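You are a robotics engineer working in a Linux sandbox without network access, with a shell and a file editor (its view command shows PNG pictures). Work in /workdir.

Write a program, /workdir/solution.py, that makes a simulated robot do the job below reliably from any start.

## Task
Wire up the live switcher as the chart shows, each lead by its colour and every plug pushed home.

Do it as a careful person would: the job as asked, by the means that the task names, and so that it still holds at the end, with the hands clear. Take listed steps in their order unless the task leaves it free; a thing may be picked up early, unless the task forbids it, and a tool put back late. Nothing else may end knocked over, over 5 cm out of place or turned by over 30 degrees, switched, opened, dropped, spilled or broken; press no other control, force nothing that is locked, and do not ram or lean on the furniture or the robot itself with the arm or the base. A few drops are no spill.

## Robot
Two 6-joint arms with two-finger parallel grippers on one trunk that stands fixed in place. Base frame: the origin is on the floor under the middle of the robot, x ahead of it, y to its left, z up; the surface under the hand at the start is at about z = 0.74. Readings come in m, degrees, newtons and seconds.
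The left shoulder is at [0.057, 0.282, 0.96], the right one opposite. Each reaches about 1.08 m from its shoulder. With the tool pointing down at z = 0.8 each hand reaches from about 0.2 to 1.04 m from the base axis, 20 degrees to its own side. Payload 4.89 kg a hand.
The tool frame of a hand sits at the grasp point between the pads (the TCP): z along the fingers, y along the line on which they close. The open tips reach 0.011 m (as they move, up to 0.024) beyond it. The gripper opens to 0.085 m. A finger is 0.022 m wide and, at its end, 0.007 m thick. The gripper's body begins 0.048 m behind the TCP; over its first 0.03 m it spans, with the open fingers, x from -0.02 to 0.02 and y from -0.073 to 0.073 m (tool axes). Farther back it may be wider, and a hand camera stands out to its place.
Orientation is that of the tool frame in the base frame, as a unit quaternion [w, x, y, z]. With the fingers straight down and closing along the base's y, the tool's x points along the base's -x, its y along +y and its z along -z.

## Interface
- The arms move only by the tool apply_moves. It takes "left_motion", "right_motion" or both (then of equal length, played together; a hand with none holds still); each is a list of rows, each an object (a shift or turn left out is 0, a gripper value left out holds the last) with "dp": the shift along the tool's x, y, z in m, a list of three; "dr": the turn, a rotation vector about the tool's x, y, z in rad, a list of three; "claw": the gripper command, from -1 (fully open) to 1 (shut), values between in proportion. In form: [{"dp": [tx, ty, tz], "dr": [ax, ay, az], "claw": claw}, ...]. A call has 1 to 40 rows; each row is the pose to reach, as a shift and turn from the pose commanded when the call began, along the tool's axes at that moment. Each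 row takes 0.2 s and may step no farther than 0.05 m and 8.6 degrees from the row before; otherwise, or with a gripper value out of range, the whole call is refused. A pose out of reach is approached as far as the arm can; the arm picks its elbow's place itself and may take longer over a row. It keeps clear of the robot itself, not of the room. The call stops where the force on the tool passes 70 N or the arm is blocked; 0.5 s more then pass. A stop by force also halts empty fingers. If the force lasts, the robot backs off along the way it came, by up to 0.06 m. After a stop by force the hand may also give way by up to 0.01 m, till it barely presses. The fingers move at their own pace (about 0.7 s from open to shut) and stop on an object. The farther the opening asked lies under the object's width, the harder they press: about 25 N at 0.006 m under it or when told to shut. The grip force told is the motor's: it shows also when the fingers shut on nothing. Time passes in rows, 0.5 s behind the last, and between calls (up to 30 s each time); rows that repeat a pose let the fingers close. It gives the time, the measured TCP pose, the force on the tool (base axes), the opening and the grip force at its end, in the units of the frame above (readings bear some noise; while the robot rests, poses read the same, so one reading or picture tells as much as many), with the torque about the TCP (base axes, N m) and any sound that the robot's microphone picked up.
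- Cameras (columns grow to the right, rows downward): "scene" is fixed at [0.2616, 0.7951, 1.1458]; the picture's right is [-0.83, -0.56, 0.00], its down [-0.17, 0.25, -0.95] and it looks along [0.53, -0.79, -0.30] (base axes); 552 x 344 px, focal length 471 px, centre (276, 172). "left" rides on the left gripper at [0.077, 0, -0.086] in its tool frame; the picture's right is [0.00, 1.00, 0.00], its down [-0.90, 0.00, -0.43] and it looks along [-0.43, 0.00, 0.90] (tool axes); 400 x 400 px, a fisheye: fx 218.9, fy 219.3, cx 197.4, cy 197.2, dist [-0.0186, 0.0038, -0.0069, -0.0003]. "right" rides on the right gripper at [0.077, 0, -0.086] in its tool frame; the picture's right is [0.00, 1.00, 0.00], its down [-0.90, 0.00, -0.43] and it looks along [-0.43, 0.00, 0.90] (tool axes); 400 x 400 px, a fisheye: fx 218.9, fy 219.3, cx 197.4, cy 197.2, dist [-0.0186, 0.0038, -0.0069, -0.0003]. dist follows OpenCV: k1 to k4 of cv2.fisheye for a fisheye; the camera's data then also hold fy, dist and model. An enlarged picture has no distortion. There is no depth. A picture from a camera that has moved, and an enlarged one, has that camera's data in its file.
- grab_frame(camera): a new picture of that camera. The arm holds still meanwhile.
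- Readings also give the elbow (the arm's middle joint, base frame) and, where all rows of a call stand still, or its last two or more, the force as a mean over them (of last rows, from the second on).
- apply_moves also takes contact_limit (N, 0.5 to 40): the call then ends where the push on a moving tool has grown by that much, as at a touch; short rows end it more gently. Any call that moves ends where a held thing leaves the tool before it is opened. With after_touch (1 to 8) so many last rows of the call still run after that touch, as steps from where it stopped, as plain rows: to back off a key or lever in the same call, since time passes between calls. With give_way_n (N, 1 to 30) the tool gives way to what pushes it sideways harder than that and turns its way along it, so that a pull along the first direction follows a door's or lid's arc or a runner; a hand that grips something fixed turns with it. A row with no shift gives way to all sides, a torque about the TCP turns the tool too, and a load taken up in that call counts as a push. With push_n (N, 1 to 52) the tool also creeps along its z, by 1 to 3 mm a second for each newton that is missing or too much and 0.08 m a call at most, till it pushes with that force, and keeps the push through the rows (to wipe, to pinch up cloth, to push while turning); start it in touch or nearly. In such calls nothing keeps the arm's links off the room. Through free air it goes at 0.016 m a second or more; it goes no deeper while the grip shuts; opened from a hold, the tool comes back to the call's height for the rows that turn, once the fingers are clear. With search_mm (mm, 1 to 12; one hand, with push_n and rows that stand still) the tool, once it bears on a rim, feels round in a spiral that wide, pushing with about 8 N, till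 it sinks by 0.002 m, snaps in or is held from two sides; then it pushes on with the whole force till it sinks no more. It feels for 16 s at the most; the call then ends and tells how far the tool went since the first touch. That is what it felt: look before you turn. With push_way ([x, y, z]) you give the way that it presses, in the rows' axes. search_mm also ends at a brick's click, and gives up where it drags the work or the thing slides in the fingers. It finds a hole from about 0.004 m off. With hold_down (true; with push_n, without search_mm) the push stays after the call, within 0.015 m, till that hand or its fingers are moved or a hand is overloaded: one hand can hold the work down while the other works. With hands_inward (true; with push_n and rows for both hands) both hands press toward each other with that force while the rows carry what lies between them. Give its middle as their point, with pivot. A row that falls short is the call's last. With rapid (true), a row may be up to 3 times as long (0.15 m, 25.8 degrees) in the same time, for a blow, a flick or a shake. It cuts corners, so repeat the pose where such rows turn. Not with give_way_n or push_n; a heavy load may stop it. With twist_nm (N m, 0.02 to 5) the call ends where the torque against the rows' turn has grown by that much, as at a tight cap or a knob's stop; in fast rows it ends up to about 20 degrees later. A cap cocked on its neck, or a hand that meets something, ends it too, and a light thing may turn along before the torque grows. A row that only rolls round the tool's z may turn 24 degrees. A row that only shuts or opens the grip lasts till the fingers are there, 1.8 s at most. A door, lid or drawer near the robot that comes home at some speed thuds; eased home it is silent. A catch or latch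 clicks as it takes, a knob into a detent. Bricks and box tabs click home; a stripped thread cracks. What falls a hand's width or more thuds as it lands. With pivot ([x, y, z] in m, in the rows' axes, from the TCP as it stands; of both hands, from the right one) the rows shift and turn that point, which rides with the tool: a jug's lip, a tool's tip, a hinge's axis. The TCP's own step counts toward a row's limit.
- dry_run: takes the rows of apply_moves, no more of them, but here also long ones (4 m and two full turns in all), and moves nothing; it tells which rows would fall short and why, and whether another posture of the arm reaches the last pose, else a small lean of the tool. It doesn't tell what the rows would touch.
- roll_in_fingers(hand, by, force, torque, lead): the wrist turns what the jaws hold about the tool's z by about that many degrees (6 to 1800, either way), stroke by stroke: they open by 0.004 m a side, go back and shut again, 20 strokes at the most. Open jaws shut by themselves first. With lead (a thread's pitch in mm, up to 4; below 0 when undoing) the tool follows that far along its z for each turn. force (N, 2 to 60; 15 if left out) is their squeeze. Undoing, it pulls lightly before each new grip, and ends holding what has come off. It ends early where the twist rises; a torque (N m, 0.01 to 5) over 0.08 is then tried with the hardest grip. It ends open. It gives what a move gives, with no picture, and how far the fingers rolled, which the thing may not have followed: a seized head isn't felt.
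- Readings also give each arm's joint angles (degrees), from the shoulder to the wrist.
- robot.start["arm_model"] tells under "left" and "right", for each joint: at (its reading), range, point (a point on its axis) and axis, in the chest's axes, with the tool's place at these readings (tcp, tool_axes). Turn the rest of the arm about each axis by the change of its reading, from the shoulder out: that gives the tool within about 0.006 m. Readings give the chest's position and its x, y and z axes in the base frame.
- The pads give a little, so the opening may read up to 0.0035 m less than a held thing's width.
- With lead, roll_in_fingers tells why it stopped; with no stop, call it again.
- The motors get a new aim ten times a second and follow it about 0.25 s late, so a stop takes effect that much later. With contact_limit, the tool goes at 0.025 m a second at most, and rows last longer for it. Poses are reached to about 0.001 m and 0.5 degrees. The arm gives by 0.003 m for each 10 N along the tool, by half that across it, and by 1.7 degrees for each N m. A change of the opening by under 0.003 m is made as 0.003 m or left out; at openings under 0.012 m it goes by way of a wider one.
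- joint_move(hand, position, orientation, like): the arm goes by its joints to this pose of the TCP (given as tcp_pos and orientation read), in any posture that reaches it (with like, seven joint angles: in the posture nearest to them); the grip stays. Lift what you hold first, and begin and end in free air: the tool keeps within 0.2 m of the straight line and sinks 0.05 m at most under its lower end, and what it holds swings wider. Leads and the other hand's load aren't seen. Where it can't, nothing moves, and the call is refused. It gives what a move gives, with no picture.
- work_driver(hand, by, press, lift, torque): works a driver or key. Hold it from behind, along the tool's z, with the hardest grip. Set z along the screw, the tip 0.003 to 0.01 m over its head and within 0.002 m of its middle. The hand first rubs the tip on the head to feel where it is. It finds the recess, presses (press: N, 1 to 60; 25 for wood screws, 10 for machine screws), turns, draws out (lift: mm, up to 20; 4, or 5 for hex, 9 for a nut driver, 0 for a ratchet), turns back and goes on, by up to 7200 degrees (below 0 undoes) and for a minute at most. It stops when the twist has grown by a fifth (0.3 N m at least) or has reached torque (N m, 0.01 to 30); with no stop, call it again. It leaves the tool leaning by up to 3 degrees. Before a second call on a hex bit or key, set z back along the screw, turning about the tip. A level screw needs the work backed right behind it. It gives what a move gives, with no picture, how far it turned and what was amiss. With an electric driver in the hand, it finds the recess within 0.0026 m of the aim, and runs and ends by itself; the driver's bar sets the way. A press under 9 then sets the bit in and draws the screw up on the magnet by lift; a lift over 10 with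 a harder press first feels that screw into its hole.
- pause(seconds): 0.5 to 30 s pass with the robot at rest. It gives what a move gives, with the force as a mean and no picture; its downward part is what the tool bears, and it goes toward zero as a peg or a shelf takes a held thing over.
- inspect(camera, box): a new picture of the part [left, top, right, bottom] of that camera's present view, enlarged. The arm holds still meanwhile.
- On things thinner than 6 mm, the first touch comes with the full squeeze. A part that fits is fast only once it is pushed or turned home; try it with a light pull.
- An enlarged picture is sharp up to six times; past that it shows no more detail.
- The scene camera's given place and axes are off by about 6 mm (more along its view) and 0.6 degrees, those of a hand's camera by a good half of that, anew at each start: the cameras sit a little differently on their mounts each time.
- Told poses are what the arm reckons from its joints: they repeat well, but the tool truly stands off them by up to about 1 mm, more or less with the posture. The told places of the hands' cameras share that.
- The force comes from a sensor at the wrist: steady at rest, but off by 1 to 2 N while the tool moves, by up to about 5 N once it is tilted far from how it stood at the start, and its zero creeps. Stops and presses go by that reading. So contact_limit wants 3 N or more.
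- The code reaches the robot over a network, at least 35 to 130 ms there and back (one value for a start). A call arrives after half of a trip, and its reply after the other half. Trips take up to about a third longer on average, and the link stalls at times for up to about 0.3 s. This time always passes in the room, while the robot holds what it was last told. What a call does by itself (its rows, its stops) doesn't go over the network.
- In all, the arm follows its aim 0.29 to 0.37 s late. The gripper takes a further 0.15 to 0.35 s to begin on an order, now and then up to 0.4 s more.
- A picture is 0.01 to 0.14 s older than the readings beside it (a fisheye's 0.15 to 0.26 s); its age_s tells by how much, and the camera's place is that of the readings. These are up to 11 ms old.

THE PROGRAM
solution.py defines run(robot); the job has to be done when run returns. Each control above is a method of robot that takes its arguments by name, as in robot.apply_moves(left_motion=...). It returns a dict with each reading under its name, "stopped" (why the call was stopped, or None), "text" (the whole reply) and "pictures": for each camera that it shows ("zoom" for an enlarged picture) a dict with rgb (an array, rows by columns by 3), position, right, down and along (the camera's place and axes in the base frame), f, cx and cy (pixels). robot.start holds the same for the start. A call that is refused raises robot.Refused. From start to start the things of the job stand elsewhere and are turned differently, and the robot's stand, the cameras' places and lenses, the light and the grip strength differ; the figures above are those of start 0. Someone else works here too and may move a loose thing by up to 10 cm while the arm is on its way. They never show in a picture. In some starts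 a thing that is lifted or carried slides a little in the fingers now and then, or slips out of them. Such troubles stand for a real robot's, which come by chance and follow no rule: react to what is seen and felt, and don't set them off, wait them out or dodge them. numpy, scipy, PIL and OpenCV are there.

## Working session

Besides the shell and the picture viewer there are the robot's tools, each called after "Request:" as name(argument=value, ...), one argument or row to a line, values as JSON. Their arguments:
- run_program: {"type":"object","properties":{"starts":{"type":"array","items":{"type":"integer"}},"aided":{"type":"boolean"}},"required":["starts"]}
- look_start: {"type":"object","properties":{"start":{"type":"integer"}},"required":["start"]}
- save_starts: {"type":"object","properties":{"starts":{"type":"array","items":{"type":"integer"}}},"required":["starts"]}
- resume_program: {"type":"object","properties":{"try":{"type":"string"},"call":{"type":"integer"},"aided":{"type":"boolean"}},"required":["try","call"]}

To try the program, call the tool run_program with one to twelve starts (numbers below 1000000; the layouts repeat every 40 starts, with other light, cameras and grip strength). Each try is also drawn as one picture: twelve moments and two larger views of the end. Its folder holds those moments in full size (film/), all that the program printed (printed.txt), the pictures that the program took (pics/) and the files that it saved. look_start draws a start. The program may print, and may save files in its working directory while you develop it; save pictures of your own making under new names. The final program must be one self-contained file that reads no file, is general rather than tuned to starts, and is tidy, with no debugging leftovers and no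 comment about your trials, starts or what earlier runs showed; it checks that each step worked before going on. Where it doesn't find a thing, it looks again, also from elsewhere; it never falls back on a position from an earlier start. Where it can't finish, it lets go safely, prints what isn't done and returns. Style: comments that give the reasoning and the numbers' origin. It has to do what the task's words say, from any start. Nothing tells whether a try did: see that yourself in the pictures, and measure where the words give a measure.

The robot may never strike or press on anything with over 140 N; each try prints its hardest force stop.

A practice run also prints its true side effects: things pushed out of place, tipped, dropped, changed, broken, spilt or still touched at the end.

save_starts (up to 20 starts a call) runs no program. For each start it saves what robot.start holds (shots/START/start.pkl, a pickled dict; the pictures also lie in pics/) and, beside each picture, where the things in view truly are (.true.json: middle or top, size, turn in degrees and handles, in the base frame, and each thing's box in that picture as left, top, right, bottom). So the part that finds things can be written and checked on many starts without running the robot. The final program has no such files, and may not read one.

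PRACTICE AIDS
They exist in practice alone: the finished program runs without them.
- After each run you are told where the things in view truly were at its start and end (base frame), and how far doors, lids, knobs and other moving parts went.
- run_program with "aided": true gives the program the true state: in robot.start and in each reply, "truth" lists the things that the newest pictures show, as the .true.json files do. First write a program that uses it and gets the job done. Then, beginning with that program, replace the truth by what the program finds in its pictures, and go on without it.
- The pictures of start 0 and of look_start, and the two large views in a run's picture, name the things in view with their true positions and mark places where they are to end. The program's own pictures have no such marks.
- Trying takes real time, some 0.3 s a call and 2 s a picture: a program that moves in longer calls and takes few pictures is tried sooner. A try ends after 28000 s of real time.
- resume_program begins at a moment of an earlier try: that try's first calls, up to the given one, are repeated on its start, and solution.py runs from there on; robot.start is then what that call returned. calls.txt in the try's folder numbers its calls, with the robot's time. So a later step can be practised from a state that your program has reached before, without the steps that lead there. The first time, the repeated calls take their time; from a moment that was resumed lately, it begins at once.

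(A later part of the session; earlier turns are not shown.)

Request:
run_program(
  starts=[40020,40021,40022,40023,40024,40025,40026,40027,40028,40029],
)

```text
start 40020: the program ran to its end; ended at 556 s after 336 calls; force stops 0; side effects: none; picture: runs/069_start40020/film.png
truly, at the start (base frame, m): yellow lead middle [0.706, 0.177, 0.743]; yellow plug middle [0.85, 0.342, 0.746], turned -103.0 degrees; yellow plug middle [0.76, -0.037, 0.746], turned -104.0 degrees; green lead middle [0.707, 0.149, 0.743]; green plug middle [0.796, 0.243, 0.747], turned -98.0 degrees; green plug middle [0.767, 0.035, 0.747], turned -97.0 degrees; blue lead middle [0.664, -0.283, 0.743]; blue plug middle [0.747, -0.081, 0.746], turned -86.0 degrees; blue plug middle [0.776, -0.47, 0.746], turned -86.0 degrees; orange lead middle [0.743, -0.26, 0.743]; orange plug middle [0.844, -0.187, 0.745], turned -112.0 degrees; orange plug middle [0.765, -0.382, 0.745], turned -112.0 degrees
truly, at the end (base frame, m): yellow lead middle [0.772, 0.088, 0.757]; yellow plug middle [0.885, 0.264, 0.78], turned -90.0 degrees; yellow plug middle [0.884, -0.088, 0.78], turned -90.0 degrees; green lead middle [0.795, 0.074, 0.77]; green plug middle [0.892, 0.122, 0.78], turned -86.0 degrees; green plug middle [0.895, 0.038, 0.78], turned -89.0 degrees; blue lead middle [0.758, -0.273, 0.758]; blue plug middle [0.884, -0.129, 0.78], turned -90.0 degrees; blue plug middle [0.884, -0.421, 0.78], turned -90.0 degrees; orange lead middle [0.799, -0.221, 0.768]; orange plug middle [0.884, -0.171, 0.78], turned -91.0 degrees; orange plug middle [0.884, -0.276, 0.78], turned -90.0 degrees; desk microphone middle [0.967, 0.128, 0.872], turned -85.0 degrees; remote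 camera middle [0.971, 0.265, 0.817], turned -90.0 degrees; recorder middle [0.97, -0.275, 0.775], turned -90.0 degrees; monitor middle [0.97, -0.421, 0.842], turned -90.0 degrees
chart: CAMERA OUT - yellow - SWITCHER CAM 2
chart: RECORDER USB - orange - SWITCHER USB
chart: MICROPHONE OUT - green - SWITCHER MIC
chart: MONITOR IN - blue - SWITCHER OUT
done: every plug is home

start 40021: the program ran to its end; ended at 625 s after 368 calls; force stops 0; side effects: none; picture: runs/069_start40021/film.png
truly, at the start (base frame, m): yellow lead middle [0.611, 0.119, 0.743]; yellow plug middle [0.705, 0.316, 0.746], turned -89.0 degrees; yellow plug middle [0.713, -0.074, 0.746], turned -89.0 degrees; green lead middle [0.663, 0.137, 0.743]; green plug middle [0.74, 0.241, 0.747], turned -90.0 degrees; green plug middle [0.738, 0.031, 0.747], turned -90.0 degrees; blue lead middle [0.681, -0.291, 0.744]; blue plug middle [0.78, -0.083, 0.746], turned -92.0 degrees; blue plug middle [0.762, -0.473, 0.746], turned -93.0 degrees; orange lead middle [0.686, -0.252, 0.744]; orange plug middle [0.789, -0.185, 0.745], turned -115.0 degrees; orange plug middle [0.704, -0.374, 0.746], turned -113.0 degrees; remote camera middle [0.92, 0.265, 0.817], turned -90.0 degrees; desk microphone middle [0.92, 0.13, 0.872], turned -90.0 degrees; monitor middle [0.902, -0.425, 0.842], turned -92.0 degrees; recorder middle [0.919, -0.275, 0.775], turned -90.0 degrees
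truly, at the end (base frame, m): yellow lead middle [0.724, 0.087, 0.758]; yellow plug middle [0.834, 0.264, 0.781], turned -90.0 degrees; yellow plug middle [0.834, -0.091, 0.78], turned -90.0 degrees; green lead middle [0.747, 0.081, 0.769]; green plug middle [0.845, 0.129, 0.78], turned -90.0 degrees; green plug middle [0.845, 0.035, 0.78], turned -90.0 degrees; blue lead middle [0.71, -0.308, 0.759]; blue plug middle [0.834, -0.133, 0.78], turned -90.0 degrees; blue plug middle [0.818, -0.423, 0.78], turned -92.0 degrees; orange lead middle [0.749, -0.22, 0.767]; orange plug middle [0.834, -0.175, 0.78], turned -91.0 degrees; orange plug middle [0.834, -0.275, 0.78], turned -90.0 degrees; monitor middle [0.904, -0.425, 0.842], turned -92.0 degrees; desk microphone middle [0.92, 0.129, 0.872], turned -90.0 degrees; remote camera middle [0.921, 0.265, 0.817], turned -90.0 degrees; recorder middle [0.92, -0.275, 0.775], turned -90.0 degrees
chart: CAMERA OUT - yellow - SWITCHER CAM 2
chart: RECORDER USB - orange - SWITCHER USB
chart: MICROPHONE OUT - green - SWITCHER MIC
chart: MONITOR IN - blue - SWITCHER OUT
done: every plug is home

start 40022: the program ran to its end; ended at 583 s after 328 calls; force stops 0; side effects: none; picture: runs/069_start40022/film.png
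truly, at the start (base frame, m): yellow lead middle [0.638, 0.174, 0.743]; yellow plug middle [0.712, 0.38, 0.746], turned -83.0 degrees; yellow plug middle [0.761, -0.007, 0.746], turned -83.0 degrees; green lead middle [0.682, 0.215, 0.743]; green plug middle [0.789, 0.288, 0.747], turned -109.0 degrees; green plug middle [0.719, 0.09, 0.747], turned -109.0 degrees; blue lead middle [0.62, -0.248, 0.743]; blue plug middle [0.674, -0.037, 0.746], turned -78.0 degrees; blue plug middle [0.757, -0.418, 0.746], turned -78.0 degrees; orange lead middle [0.727, -0.171, 0.743]; orange plug middle [0.793, -0.066, 0.745], turned -90.0 degrees; orange plug middle [0.792, -0.276, 0.745], turned -90.0 degrees; remote camera middle [0.92, 0.315, 0.817], turned -90.0 degrees; desk microphone middle [0.916, 0.175, 0.872], turned -85.0 degrees; recorder middle [0.919, -0.225, 0.775], turned -90.0 degrees; monitor middle [0.919, -0.37, 0.842], turned -90.0 degrees
truly, at the end (base frame, m): yellow lead middle [0.724, 0.135, 0.757]; yellow plug middle [0.833, 0.314, 0.78], turned -90.0 degrees; yellow plug middle [0.834, -0.044, 0.78], turned -90.0 degrees; green lead middle [0.745, 0.119, 0.771]; green plug middle [0.842, 0.168, 0.78], turned -85.0 degrees; green plug middle [0.845, 0.082, 0.78], turned -89.0 degrees; blue lead middle [0.707, -0.226, 0.758]; blue plug middle [0.834, -0.085, 0.78], turned -90.0 degrees; blue plug middle [0.834, -0.37, 0.78], turned -90.0 degrees; orange lead middle [0.748, -0.174, 0.767]; orange plug middle [0.834, -0.127, 0.78], turned -91.0 degrees; orange plug middle [0.834, -0.225, 0.78], turned -90.0 degrees; desk microphone middle [0.917, 0.174, 0.872], turned -85.0 degrees; remote camera middle [0.92, 0.315, 0.817], turned -90.0 degrees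; recorder middle [0.92, -0.225, 0.775], turned -90.0 degrees; monitor middle [0.92, -0.37, 0.842], turned -90.0 degrees
chart: CAMERA OUT - yellow - SWITCHER CAM 2
chart: RECORDER USB - orange - SWITCHER USB
chart: MICROPHONE OUT - green - SWITCHER MIC
chart: MONITOR IN - blue - SWITCHER OUT
done: every plug is home

start 40023: the program ran to its end; ended at 582 s after 338 calls; force stops 0; side effects: none; picture: runs/069_start40023/film.png
truly, at the start (base frame, m): yellow lead middle [0.654, 0.135, 0.743]; yellow plug middle [0.694, 0.35, 0.746], turned -74.0 degrees; yellow plug middle [0.803, -0.024, 0.746], turned -74.0 degrees; green lead middle [0.692, 0.14, 0.743]; green plug middle [0.781, 0.235, 0.747], turned -97.0 degrees; green plug middle [0.754, 0.027, 0.747], turned -97.0 degrees; blue lead middle [0.624, -0.308, 0.743]; blue plug middle [0.708, -0.106, 0.746], turned -86.0 degrees; blue plug middle [0.736, -0.495, 0.746], turned -86.0 degrees; orange lead middle [0.694, -0.305, 0.743]; orange plug middle [0.747, -0.193, 0.745], turned -83.0 degrees; orange plug middle [0.773, -0.401, 0.745], turned -83.0 degrees
truly, at the end (base frame, m): yellow lead middle [0.724, 0.09, 0.757]; yellow plug middle [0.832, 0.27, 0.78], turned -90.0 degrees; yellow plug middle [0.834, -0.091, 0.78], turned -90.0 degrees; green lead middle [0.743, 0.072, 0.769]; green plug middle [0.837, 0.121, 0.78], turned -88.0 degrees; green plug middle [0.845, 0.035, 0.78], turned -90.0 degrees; blue lead middle [0.701, -0.273, 0.758]; blue plug middle [0.834, -0.133, 0.78], turned -90.0 degrees; blue plug middle [0.821, -0.422, 0.78], turned -92.0 degrees; orange lead middle [0.749, -0.222, 0.768]; orange plug middle [0.834, -0.174, 0.78], turned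 -91.0 degrees; orange plug middle [0.835, -0.275, 0.78], turned -90.0 degrees; desk microphone middle [0.913, 0.123, 0.872], turned -88.0 degrees; monitor middle [0.907, -0.425, 0.842], turned -92.0 degrees; remote camera middle [0.918, 0.271, 0.817], turned -90.0 degrees; recorder middle [0.92, -0.275, 0.775], turned -90.0 degrees
chart: CAMERA OUT - yellow - SWITCHER CAM 2
chart: RECORDER USB - orange - SWITCHER USB
chart: MICROPHONE OUT - green - SWITCHER MIC
chart: MONITOR IN - blue - SWITCHER OUT
done: every plug is home

start 40024: the program ran to its end; ended at 579 s after 327 calls; force stops 0; side effects: none; picture: runs/069_start40024/film.png
truly, at the start (base frame, m): yellow lead middle [0.692, 0.133, 0.743]; yellow plug middle [0.767, 0.338, 0.746], turned -83.0 degrees; yellow plug middle [0.812, -0.049, 0.746], turned -83.0 degrees; green lead middle [0.741, 0.149, 0.743]; green plug middle [0.843, 0.229, 0.747], turned -105.0 degrees; green plug middle [0.787, 0.027, 0.747], turned -105.0 degrees; blue lead middle [0.722, -0.325, 0.743]; blue plug middle [0.834, -0.139, 0.746], turned -95.0 degrees; blue plug middle [0.804, -0.527, 0.746], turned -94.0 degrees; orange lead middle [0.769, -0.315, 0.743]; orange plug middle [0.817, -0.2, 0.745], turned -81.0 degrees; orange plug middle [0.852, -0.407, 0.745], turned -81.0 degrees
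truly, at the end (base frame, m): yellow lead middle [0.774, 0.086, 0.757]; yellow plug middle [0.885, 0.265, 0.78], turned -90.0 degrees; yellow plug middle [0.884, -0.091, 0.78], turned -90.0 degrees; green lead middle [0.797, 0.081, 0.771]; green plug middle [0.895, 0.13, 0.78], turned -90.0 degrees; green plug middle [0.895, 0.034, 0.78], turned -90.0 degrees; blue lead middle [0.757, -0.275, 0.758]; blue plug middle [0.884, -0.133, 0.78], turned -90.0 degrees; blue plug middle [0.884, -0.42, 0.78], turned -90.0 degrees; orange lead middle [0.798, -0.223, 0.768]; orange plug middle [0.884, -0.175, 0.78], turned -91.0 degrees; orange plug middle [0.884, -0.275, 0.78], turned -89.0 degrees; desk microphone middle [0.971, 0.13, 0.872], turned -90.0 degrees; remote camera middle [0.971, 0.265, 0.817], turned -90.0 degrees; recorder middle [0.97, -0.275, 0.775], turned -90.0 degrees; monitor middle [0.97, -0.42, 0.842], turned -90.0 degrees
chart: CAMERA OUT - yellow - SWITCHER CAM 2
chart: RECORDER USB - orange - SWITCHER USB
chart: MICROPHONE OUT - green - SWITCHER MIC
chart: MONITOR IN - blue - SWITCHER OUT
done: every plug is home

start 40025: the program ran to its end; ended at 635 s after 365 calls; force stops 0; side effects: none; picture: runs/069_start40025/film.png
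truly, at the start (base frame, m): yellow lead middle [0.692, 0.289, 0.743]; yellow plug middle [0.809, 0.473, 0.746], turned -96.0 degrees; yellow plug middle [0.771, 0.085, 0.746], turned -96.0 degrees; green lead middle [0.694, 0.232, 0.743]; green plug middle [0.772, 0.336, 0.747], turned -91.0 degrees; green plug middle [0.769, 0.126, 0.747], turned -91.0 degrees; blue lead middle [0.691, -0.165, 0.744]; blue plug middle [0.774, 0.026, 0.746], turned -93.0 degrees; blue plug middle [0.796, -0.361, 0.746], turned -90.0 degrees; orange lead middle [0.684, -0.106, 0.744]; orange plug middle [0.784, -0.033, 0.745], turned -112.0 degrees; orange plug middle [0.707, -0.226, 0.746], turned -111.0 degrees; monitor middle [0.919, -0.32, 0.842], turned -90.0 degrees
truly, at the end (base frame, m): yellow lead middle [0.724, 0.188, 0.757]; yellow plug middle [0.832, 0.371, 0.78], turned -87.0 degrees; yellow plug middle [0.834, 0.008, 0.78], turned -90.0 degrees; green lead middle [0.739, 0.172, 0.771]; green plug middle [0.828, 0.222, 0.78], turned -91.0 degrees; green plug middle [0.845, 0.134, 0.78], turned -89.0 degrees; blue lead middle [0.714, -0.198, 0.758]; blue plug middle [0.834, -0.033, 0.779], turned -90.0 degrees; blue plug middle [0.833, -0.32, 0.78], turned -90.0 degrees; orange lead middle [0.749, -0.12, 0.767]; orange plug middle [0.834, -0.075, 0.78], turned -91.0 degrees; orange plug middle [0.834, -0.175, 0.78], turned -90.0 degrees; desk microphone middle [0.904, 0.221, 0.872], turned -90.0 degrees; remote camera middle [0.918, 0.375, 0.817], turned -87.0 degrees; recorder middle [0.92, -0.175, 0.775], turned -90.0 degrees; monitor middle [0.919, -0.32, 0.842], turned -90.0 degrees
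chart: CAMERA OUT - yellow - SWITCHER CAM 2
chart: RECORDER USB - orange - SWITCHER USB
chart: MICROPHONE OUT - green - SWITCHER MIC
chart: MONITOR IN - blue - SWITCHER OUT
done: every plug is home

start 40026: the program ran to its end; ended at 608 s after 354 calls; force stops 0; side effects: none; picture: runs/069_start40026/film.png
truly, at the start (base frame, m): yellow lead middle [0.663, 0.228, 0.743]; yellow plug middle [0.72, 0.439, 0.746], turned -78.0 degrees; yellow plug middle [0.799, 0.057, 0.746], turned -78.0 degrees; green lead middle [0.69, 0.237, 0.743]; green plug middle [0.78, 0.331, 0.747], turned -98.0 degrees; green plug middle [0.752, 0.123, 0.747], turned -98.0 degrees; blue lead middle [0.651, -0.269, 0.743]; blue plug middle [0.742, -0.071, 0.746], turned -88.0 degrees; blue plug middle [0.754, -0.461, 0.746], turned -88.0 degrees; orange lead middle [0.725, -0.246, 0.743]; orange plug middle [0.786, -0.139, 0.745], turned -87.0 degrees; orange plug middle [0.796, -0.348, 0.745], turned -87.0 degrees; recorder middle [0.882, -0.221, 0.775], turned -87.0 degrees; monitor middle [0.919, -0.37, 0.842], turned -90.0 degrees
truly, at the end (base frame, m): yellow lead middle [0.721, 0.134, 0.757]; yellow plug middle [0.833, 0.31, 0.78], turned -90.0 degrees; yellow plug middle [0.834, -0.041, 0.78], turned -90.0 degrees; green lead middle [0.747, 0.131, 0.77]; green plug middle [0.845, 0.18, 0.78], turned -90.0 degrees; green plug middle [0.845, 0.085, 0.78], turned -90.0 degrees; blue lead middle [0.707, -0.224, 0.758]; blue plug middle [0.834, -0.083, 0.78], turned -90.0 degrees; blue plug middle [0.834, -0.37, 0.78], turned -90.0 degrees; orange lead middle [0.732, -0.168, 0.767]; orange plug middle [0.834, -0.125, 0.779], turned -91.0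 degrees; orange plug middle [0.797, -0.226, 0.78], turned -86.0 degrees; recorder middle [0.883, -0.221, 0.775], turned -87.0 degrees; remote camera middle [0.919, 0.31, 0.817], turned -90.0 degrees; desk microphone middle [0.921, 0.18, 0.872], turned -90.0 degrees; monitor middle [0.92, -0.37, 0.842], turned -90.0 degrees
chart: CAMERA OUT - yellow - SWITCHER CAM 2
chart: RECORDER USB - orange - SWITCHER USB
chart: MICROPHONE OUT - green - SWITCHER MIC
chart: MONITOR IN - blue - SWITCHER OUT
done: every plug is home

start 40027: the program ran to its end; ended at 633 s after 365 calls; force stops 0; side effects: none; picture: runs/069_start40027/film.png
truly, at the start (base frame, m): yellow lead middle [0.606, 0.17, 0.743]; yellow plug middle [0.696, 0.37, 0.746], turned -87.0 degrees; yellow plug middle [0.713, -0.02, 0.746], turned -87.0 degrees; green lead middle [0.707, 0.137, 0.743]; green plug middle [0.78, 0.245, 0.747], turned -88.0 degrees; green plug middle [0.788, 0.035, 0.747], turned -88.0 degrees; blue lead middle [0.633, -0.247, 0.743]; blue plug middle [0.75, -0.063, 0.746], turned -96.0 degrees; blue plug middle [0.711, -0.451, 0.746], turned -96.0 degrees; orange lead middle [0.695, -0.229, 0.743]; orange plug middle [0.793, -0.154, 0.745], turned -110.0 degrees; orange plug middle [0.72, -0.351, 0.745], turned -110.0 degrees; monitor middle [0.908, -0.388, 0.842], turned -98.0 degrees; recorder middle [0.919, -0.225, 0.775], turned -90.0 degrees
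truly, at the end (base frame, m): yellow lead middle [0.723, 0.137, 0.757]; yellow plug middle [0.834, 0.315, 0.78], turned -90.0 degrees; yellow plug middle [0.834, -0.041, 0.78], turned -90.0 degrees; green lead middle [0.747, 0.131, 0.77]; green plug middle [0.845, 0.18, 0.78], turned -90.0 degrees; green plug middle [0.845, 0.084, 0.78], turned -90.0 degrees; blue lead middle [0.701, -0.219, 0.758]; blue plug middle [0.834, -0.083, 0.78], turned -90.0 degrees; blue plug middle [0.823, -0.375, 0.78], turned -98.0 degrees; orange lead middle [0.749, -0.173, 0.767]; orange plug middle [0.834, -0.125, 0.78], turned -91.0 degrees; orange plug middle [0.834, -0.225, 0.78], turned -90.0 degrees; desk microphone middle [0.921, 0.18, 0.872], turned -90.0 degrees; remote camera middle [0.92, 0.315, 0.817], turned -90.0 degrees; monitor middle [0.908, -0.388, 0.842], turned -98.0 degrees; recorder middle [0.92, -0.225, 0.775], turned -90.0 degrees
chart: CAMERA OUT - yellow - SWITCHER CAM 2
chart: RECORDER USB - orange - SWITCHER USB
chart: MICROPHONE OUT - green - SWITCHER MIC
chart: MONITOR IN - blue - SWITCHER OUT
once more, as the right hand was stopped in row 6 (right hand): the held thing left the tool
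done: every plug is home

start 40028: the program ran to its end; ended at 609 s after 322 calls; force stops 0; side effects: none; picture: runs/069_start40028/film.png
truly, at the start (base frame, m): yellow lead middle [0.654, 0.179, 0.743]; yellow plug middle [0.708, 0.39, 0.746], turned -78.0 degrees; yellow plug middle [0.792, 0.009, 0.746], turned -78.0 degrees; green lead middle [0.675, 0.182, 0.743]; green plug middle [0.736, 0.297, 0.747], turned -82.0 degrees; green plug middle [0.766, 0.089, 0.747], turned -82.0 degrees; blue lead middle [0.702, -0.224, 0.744]; blue plug middle [0.799, -0.044, 0.746], turned -102.0 degrees; blue plug middle [0.777, -0.434, 0.746], turned -98.0 degrees; orange lead middle [0.711, -0.209, 0.744]; orange plug middle [0.812, -0.139, 0.745], turned -112.0 degrees; orange plug middle [0.739, -0.325, 0.746], turned -106.0 degrees; desk microphone middle [0.911, 0.181, 0.872], turned -87.0 degrees; remote camera middle [0.92, 0.315, 0.817], turned -90.0 degrees
truly, at the end (base frame, m): yellow lead middle [0.723, 0.137, 0.757]; yellow plug middle [0.834, 0.314, 0.78], turned -90.0 degrees; yellow plug middle [0.834, -0.041, 0.78], turned -90.0 degrees; green lead middle [0.746, 0.127, 0.772]; green plug middle [0.843, 0.178, 0.78], turned -87.0 degrees; green plug middle [0.845, 0.084, 0.78], turned -90.0 degrees; blue lead middle [0.714, -0.247, 0.759]; blue plug middle [0.834, -0.083, 0.78], turned -90.0 degrees; blue plug middle [0.834, -0.37, 0.78], turned -90.0 degrees; orange lead middle [0.748, -0.17, 0.769]; orange plug middle [0.834, -0.125, 0.78], turned -91.0 degrees; orange plug middle [0.834, -0.226, 0.78], turned -89.0 degrees; desk microphone middle [0.919, 0.181, 0.872], turned -87.0 degrees; remote camera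 middle [0.92, 0.315, 0.817], turned -90.0 degrees; recorder middle [0.92, -0.225, 0.775], turned -90.0 degrees; monitor middle [0.92, -0.37, 0.842], turned -90.0 degrees
chart: CAMERA OUT - yellow - SWITCHER CAM 2
chart: RECORDER USB - orange - SWITCHER USB
chart: MICROPHONE OUT - green - SWITCHER MIC
chart: MONITOR IN - blue - SWITCHER OUT
done: every plug is home

start 40029: the program ran to its end; ended at 573 s after 341 calls; force stops 0; side effects: none; picture: runs/069_start40029/film.png
truly, at the start (base frame, m): yellow lead middle [0.66, 0.188, 0.743]; yellow plug middle [0.786, 0.366, 0.746], turned -98.0 degrees; yellow plug middle [0.729, -0.02, 0.746], turned -98.0 degrees; green lead middle [0.681, 0.12, 0.743]; green plug middle [0.755, 0.227, 0.747], turned -88.0 degrees; green plug middle [0.76, 0.017, 0.747], turned -89.0 degrees; blue lead middle [0.611, -0.26, 0.743]; blue plug middle [0.706, -0.063, 0.746], turned -89.0 degrees; blue plug middle [0.712, -0.453, 0.746], turned -89.0 degrees; orange lead middle [0.667, -0.266, 0.743]; orange plug middle [0.76, -0.184, 0.745], turned -106.0 degrees; orange plug middle [0.701, -0.386, 0.745], turned -106.0 degrees; monitor middle [0.904, -0.429, 0.842], turned -94.0 degrees; recorder middle [0.919, -0.275, 0.775], turned -90.0 degrees; desk microphone middle [0.894, 0.12, 0.872], turned -89.0 degrees
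truly, at the end (base frame, m): yellow lead middle [0.725, 0.091, 0.757]; yellow plug middle [0.832, 0.273, 0.78], turned -90.0 degrees; yellow plug middle [0.834, -0.091, 0.78], turned -90.0 degrees; green lead middle [0.747, 0.075, 0.771]; green plug middle [0.845, 0.121, 0.78], turned -90.0 degrees; green plug middle [0.845, 0.034, 0.78], turned -90.0 degrees; blue lead middle [0.7, -0.271, 0.758]; blue plug middle [0.834, -0.133, 0.78], turned -90.0 degrees; blue plug middle [0.821, -0.423, 0.78], turned -94.0 degrees; orange lead middle [0.749, -0.223, 0.767]; orange plug middle [0.834, -0.175, 0.78], turned -91.0 degrees; orange plug middle [0.834, -0.276, 0.78], turned -90.0 degrees; monitor middle [0.906, -0.429, 0.842], turned -94.0 degrees; desk microphone middle [0.921, 0.12, 0.872], turned -90.0 degrees; recorder middle [0.92, -0.275, 0.775], turned -90.0 degrees; remote camera middle [0.918, 0.273, 0.817], turned -90.0 degrees
chart: CAMERA OUT - yellow - SWITCHER CAM 2
chart: RECORDER USB - orange - SWITCHER USB
chart: MICROPHONE OUT - green - SWITCHER MIC
chart: MONITOR IN - blue - SWITCHER OUT
done: every plug is home
```

```bash
cd /workdir && cmp solution.py solution_066.py && echo "final unchanged"; for d in runs/06[6-9]_start400*; do m=$(grep -c apply_moves $d/calls.txt); r=$(grep 'once more' $d/printed.txt | cut -c1-110 | tr '\n' '|'); if [ $m -gt 205 ] || [ -n "$r" ]; then echo "$(basename $d) moves=$m $r"; fi; done; grep -L "done: every plug is home" runs/06[6-9]_start400*/printed.txt
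```

```text
final unchanged
066_start40033 moves=211 
066_start40035 moves=232 once more, as there is no room for the fingers round the yellow plug|
066_start40036 moves=210 
067_start40003 moves=217 
067_start40008 moves=245 once more, as the right hand was stopped in row 5 (right hand): the held thing left the tool|
068_start40010 moves=269 once more, as the left hand was stopped in row 14 (left hand): the held thing left the tool|
068_start40011 moves=209 
069_start40027 moves=204 once more, as the right hand was stopped in row 6 (right hand): the held thing left the tool|
```

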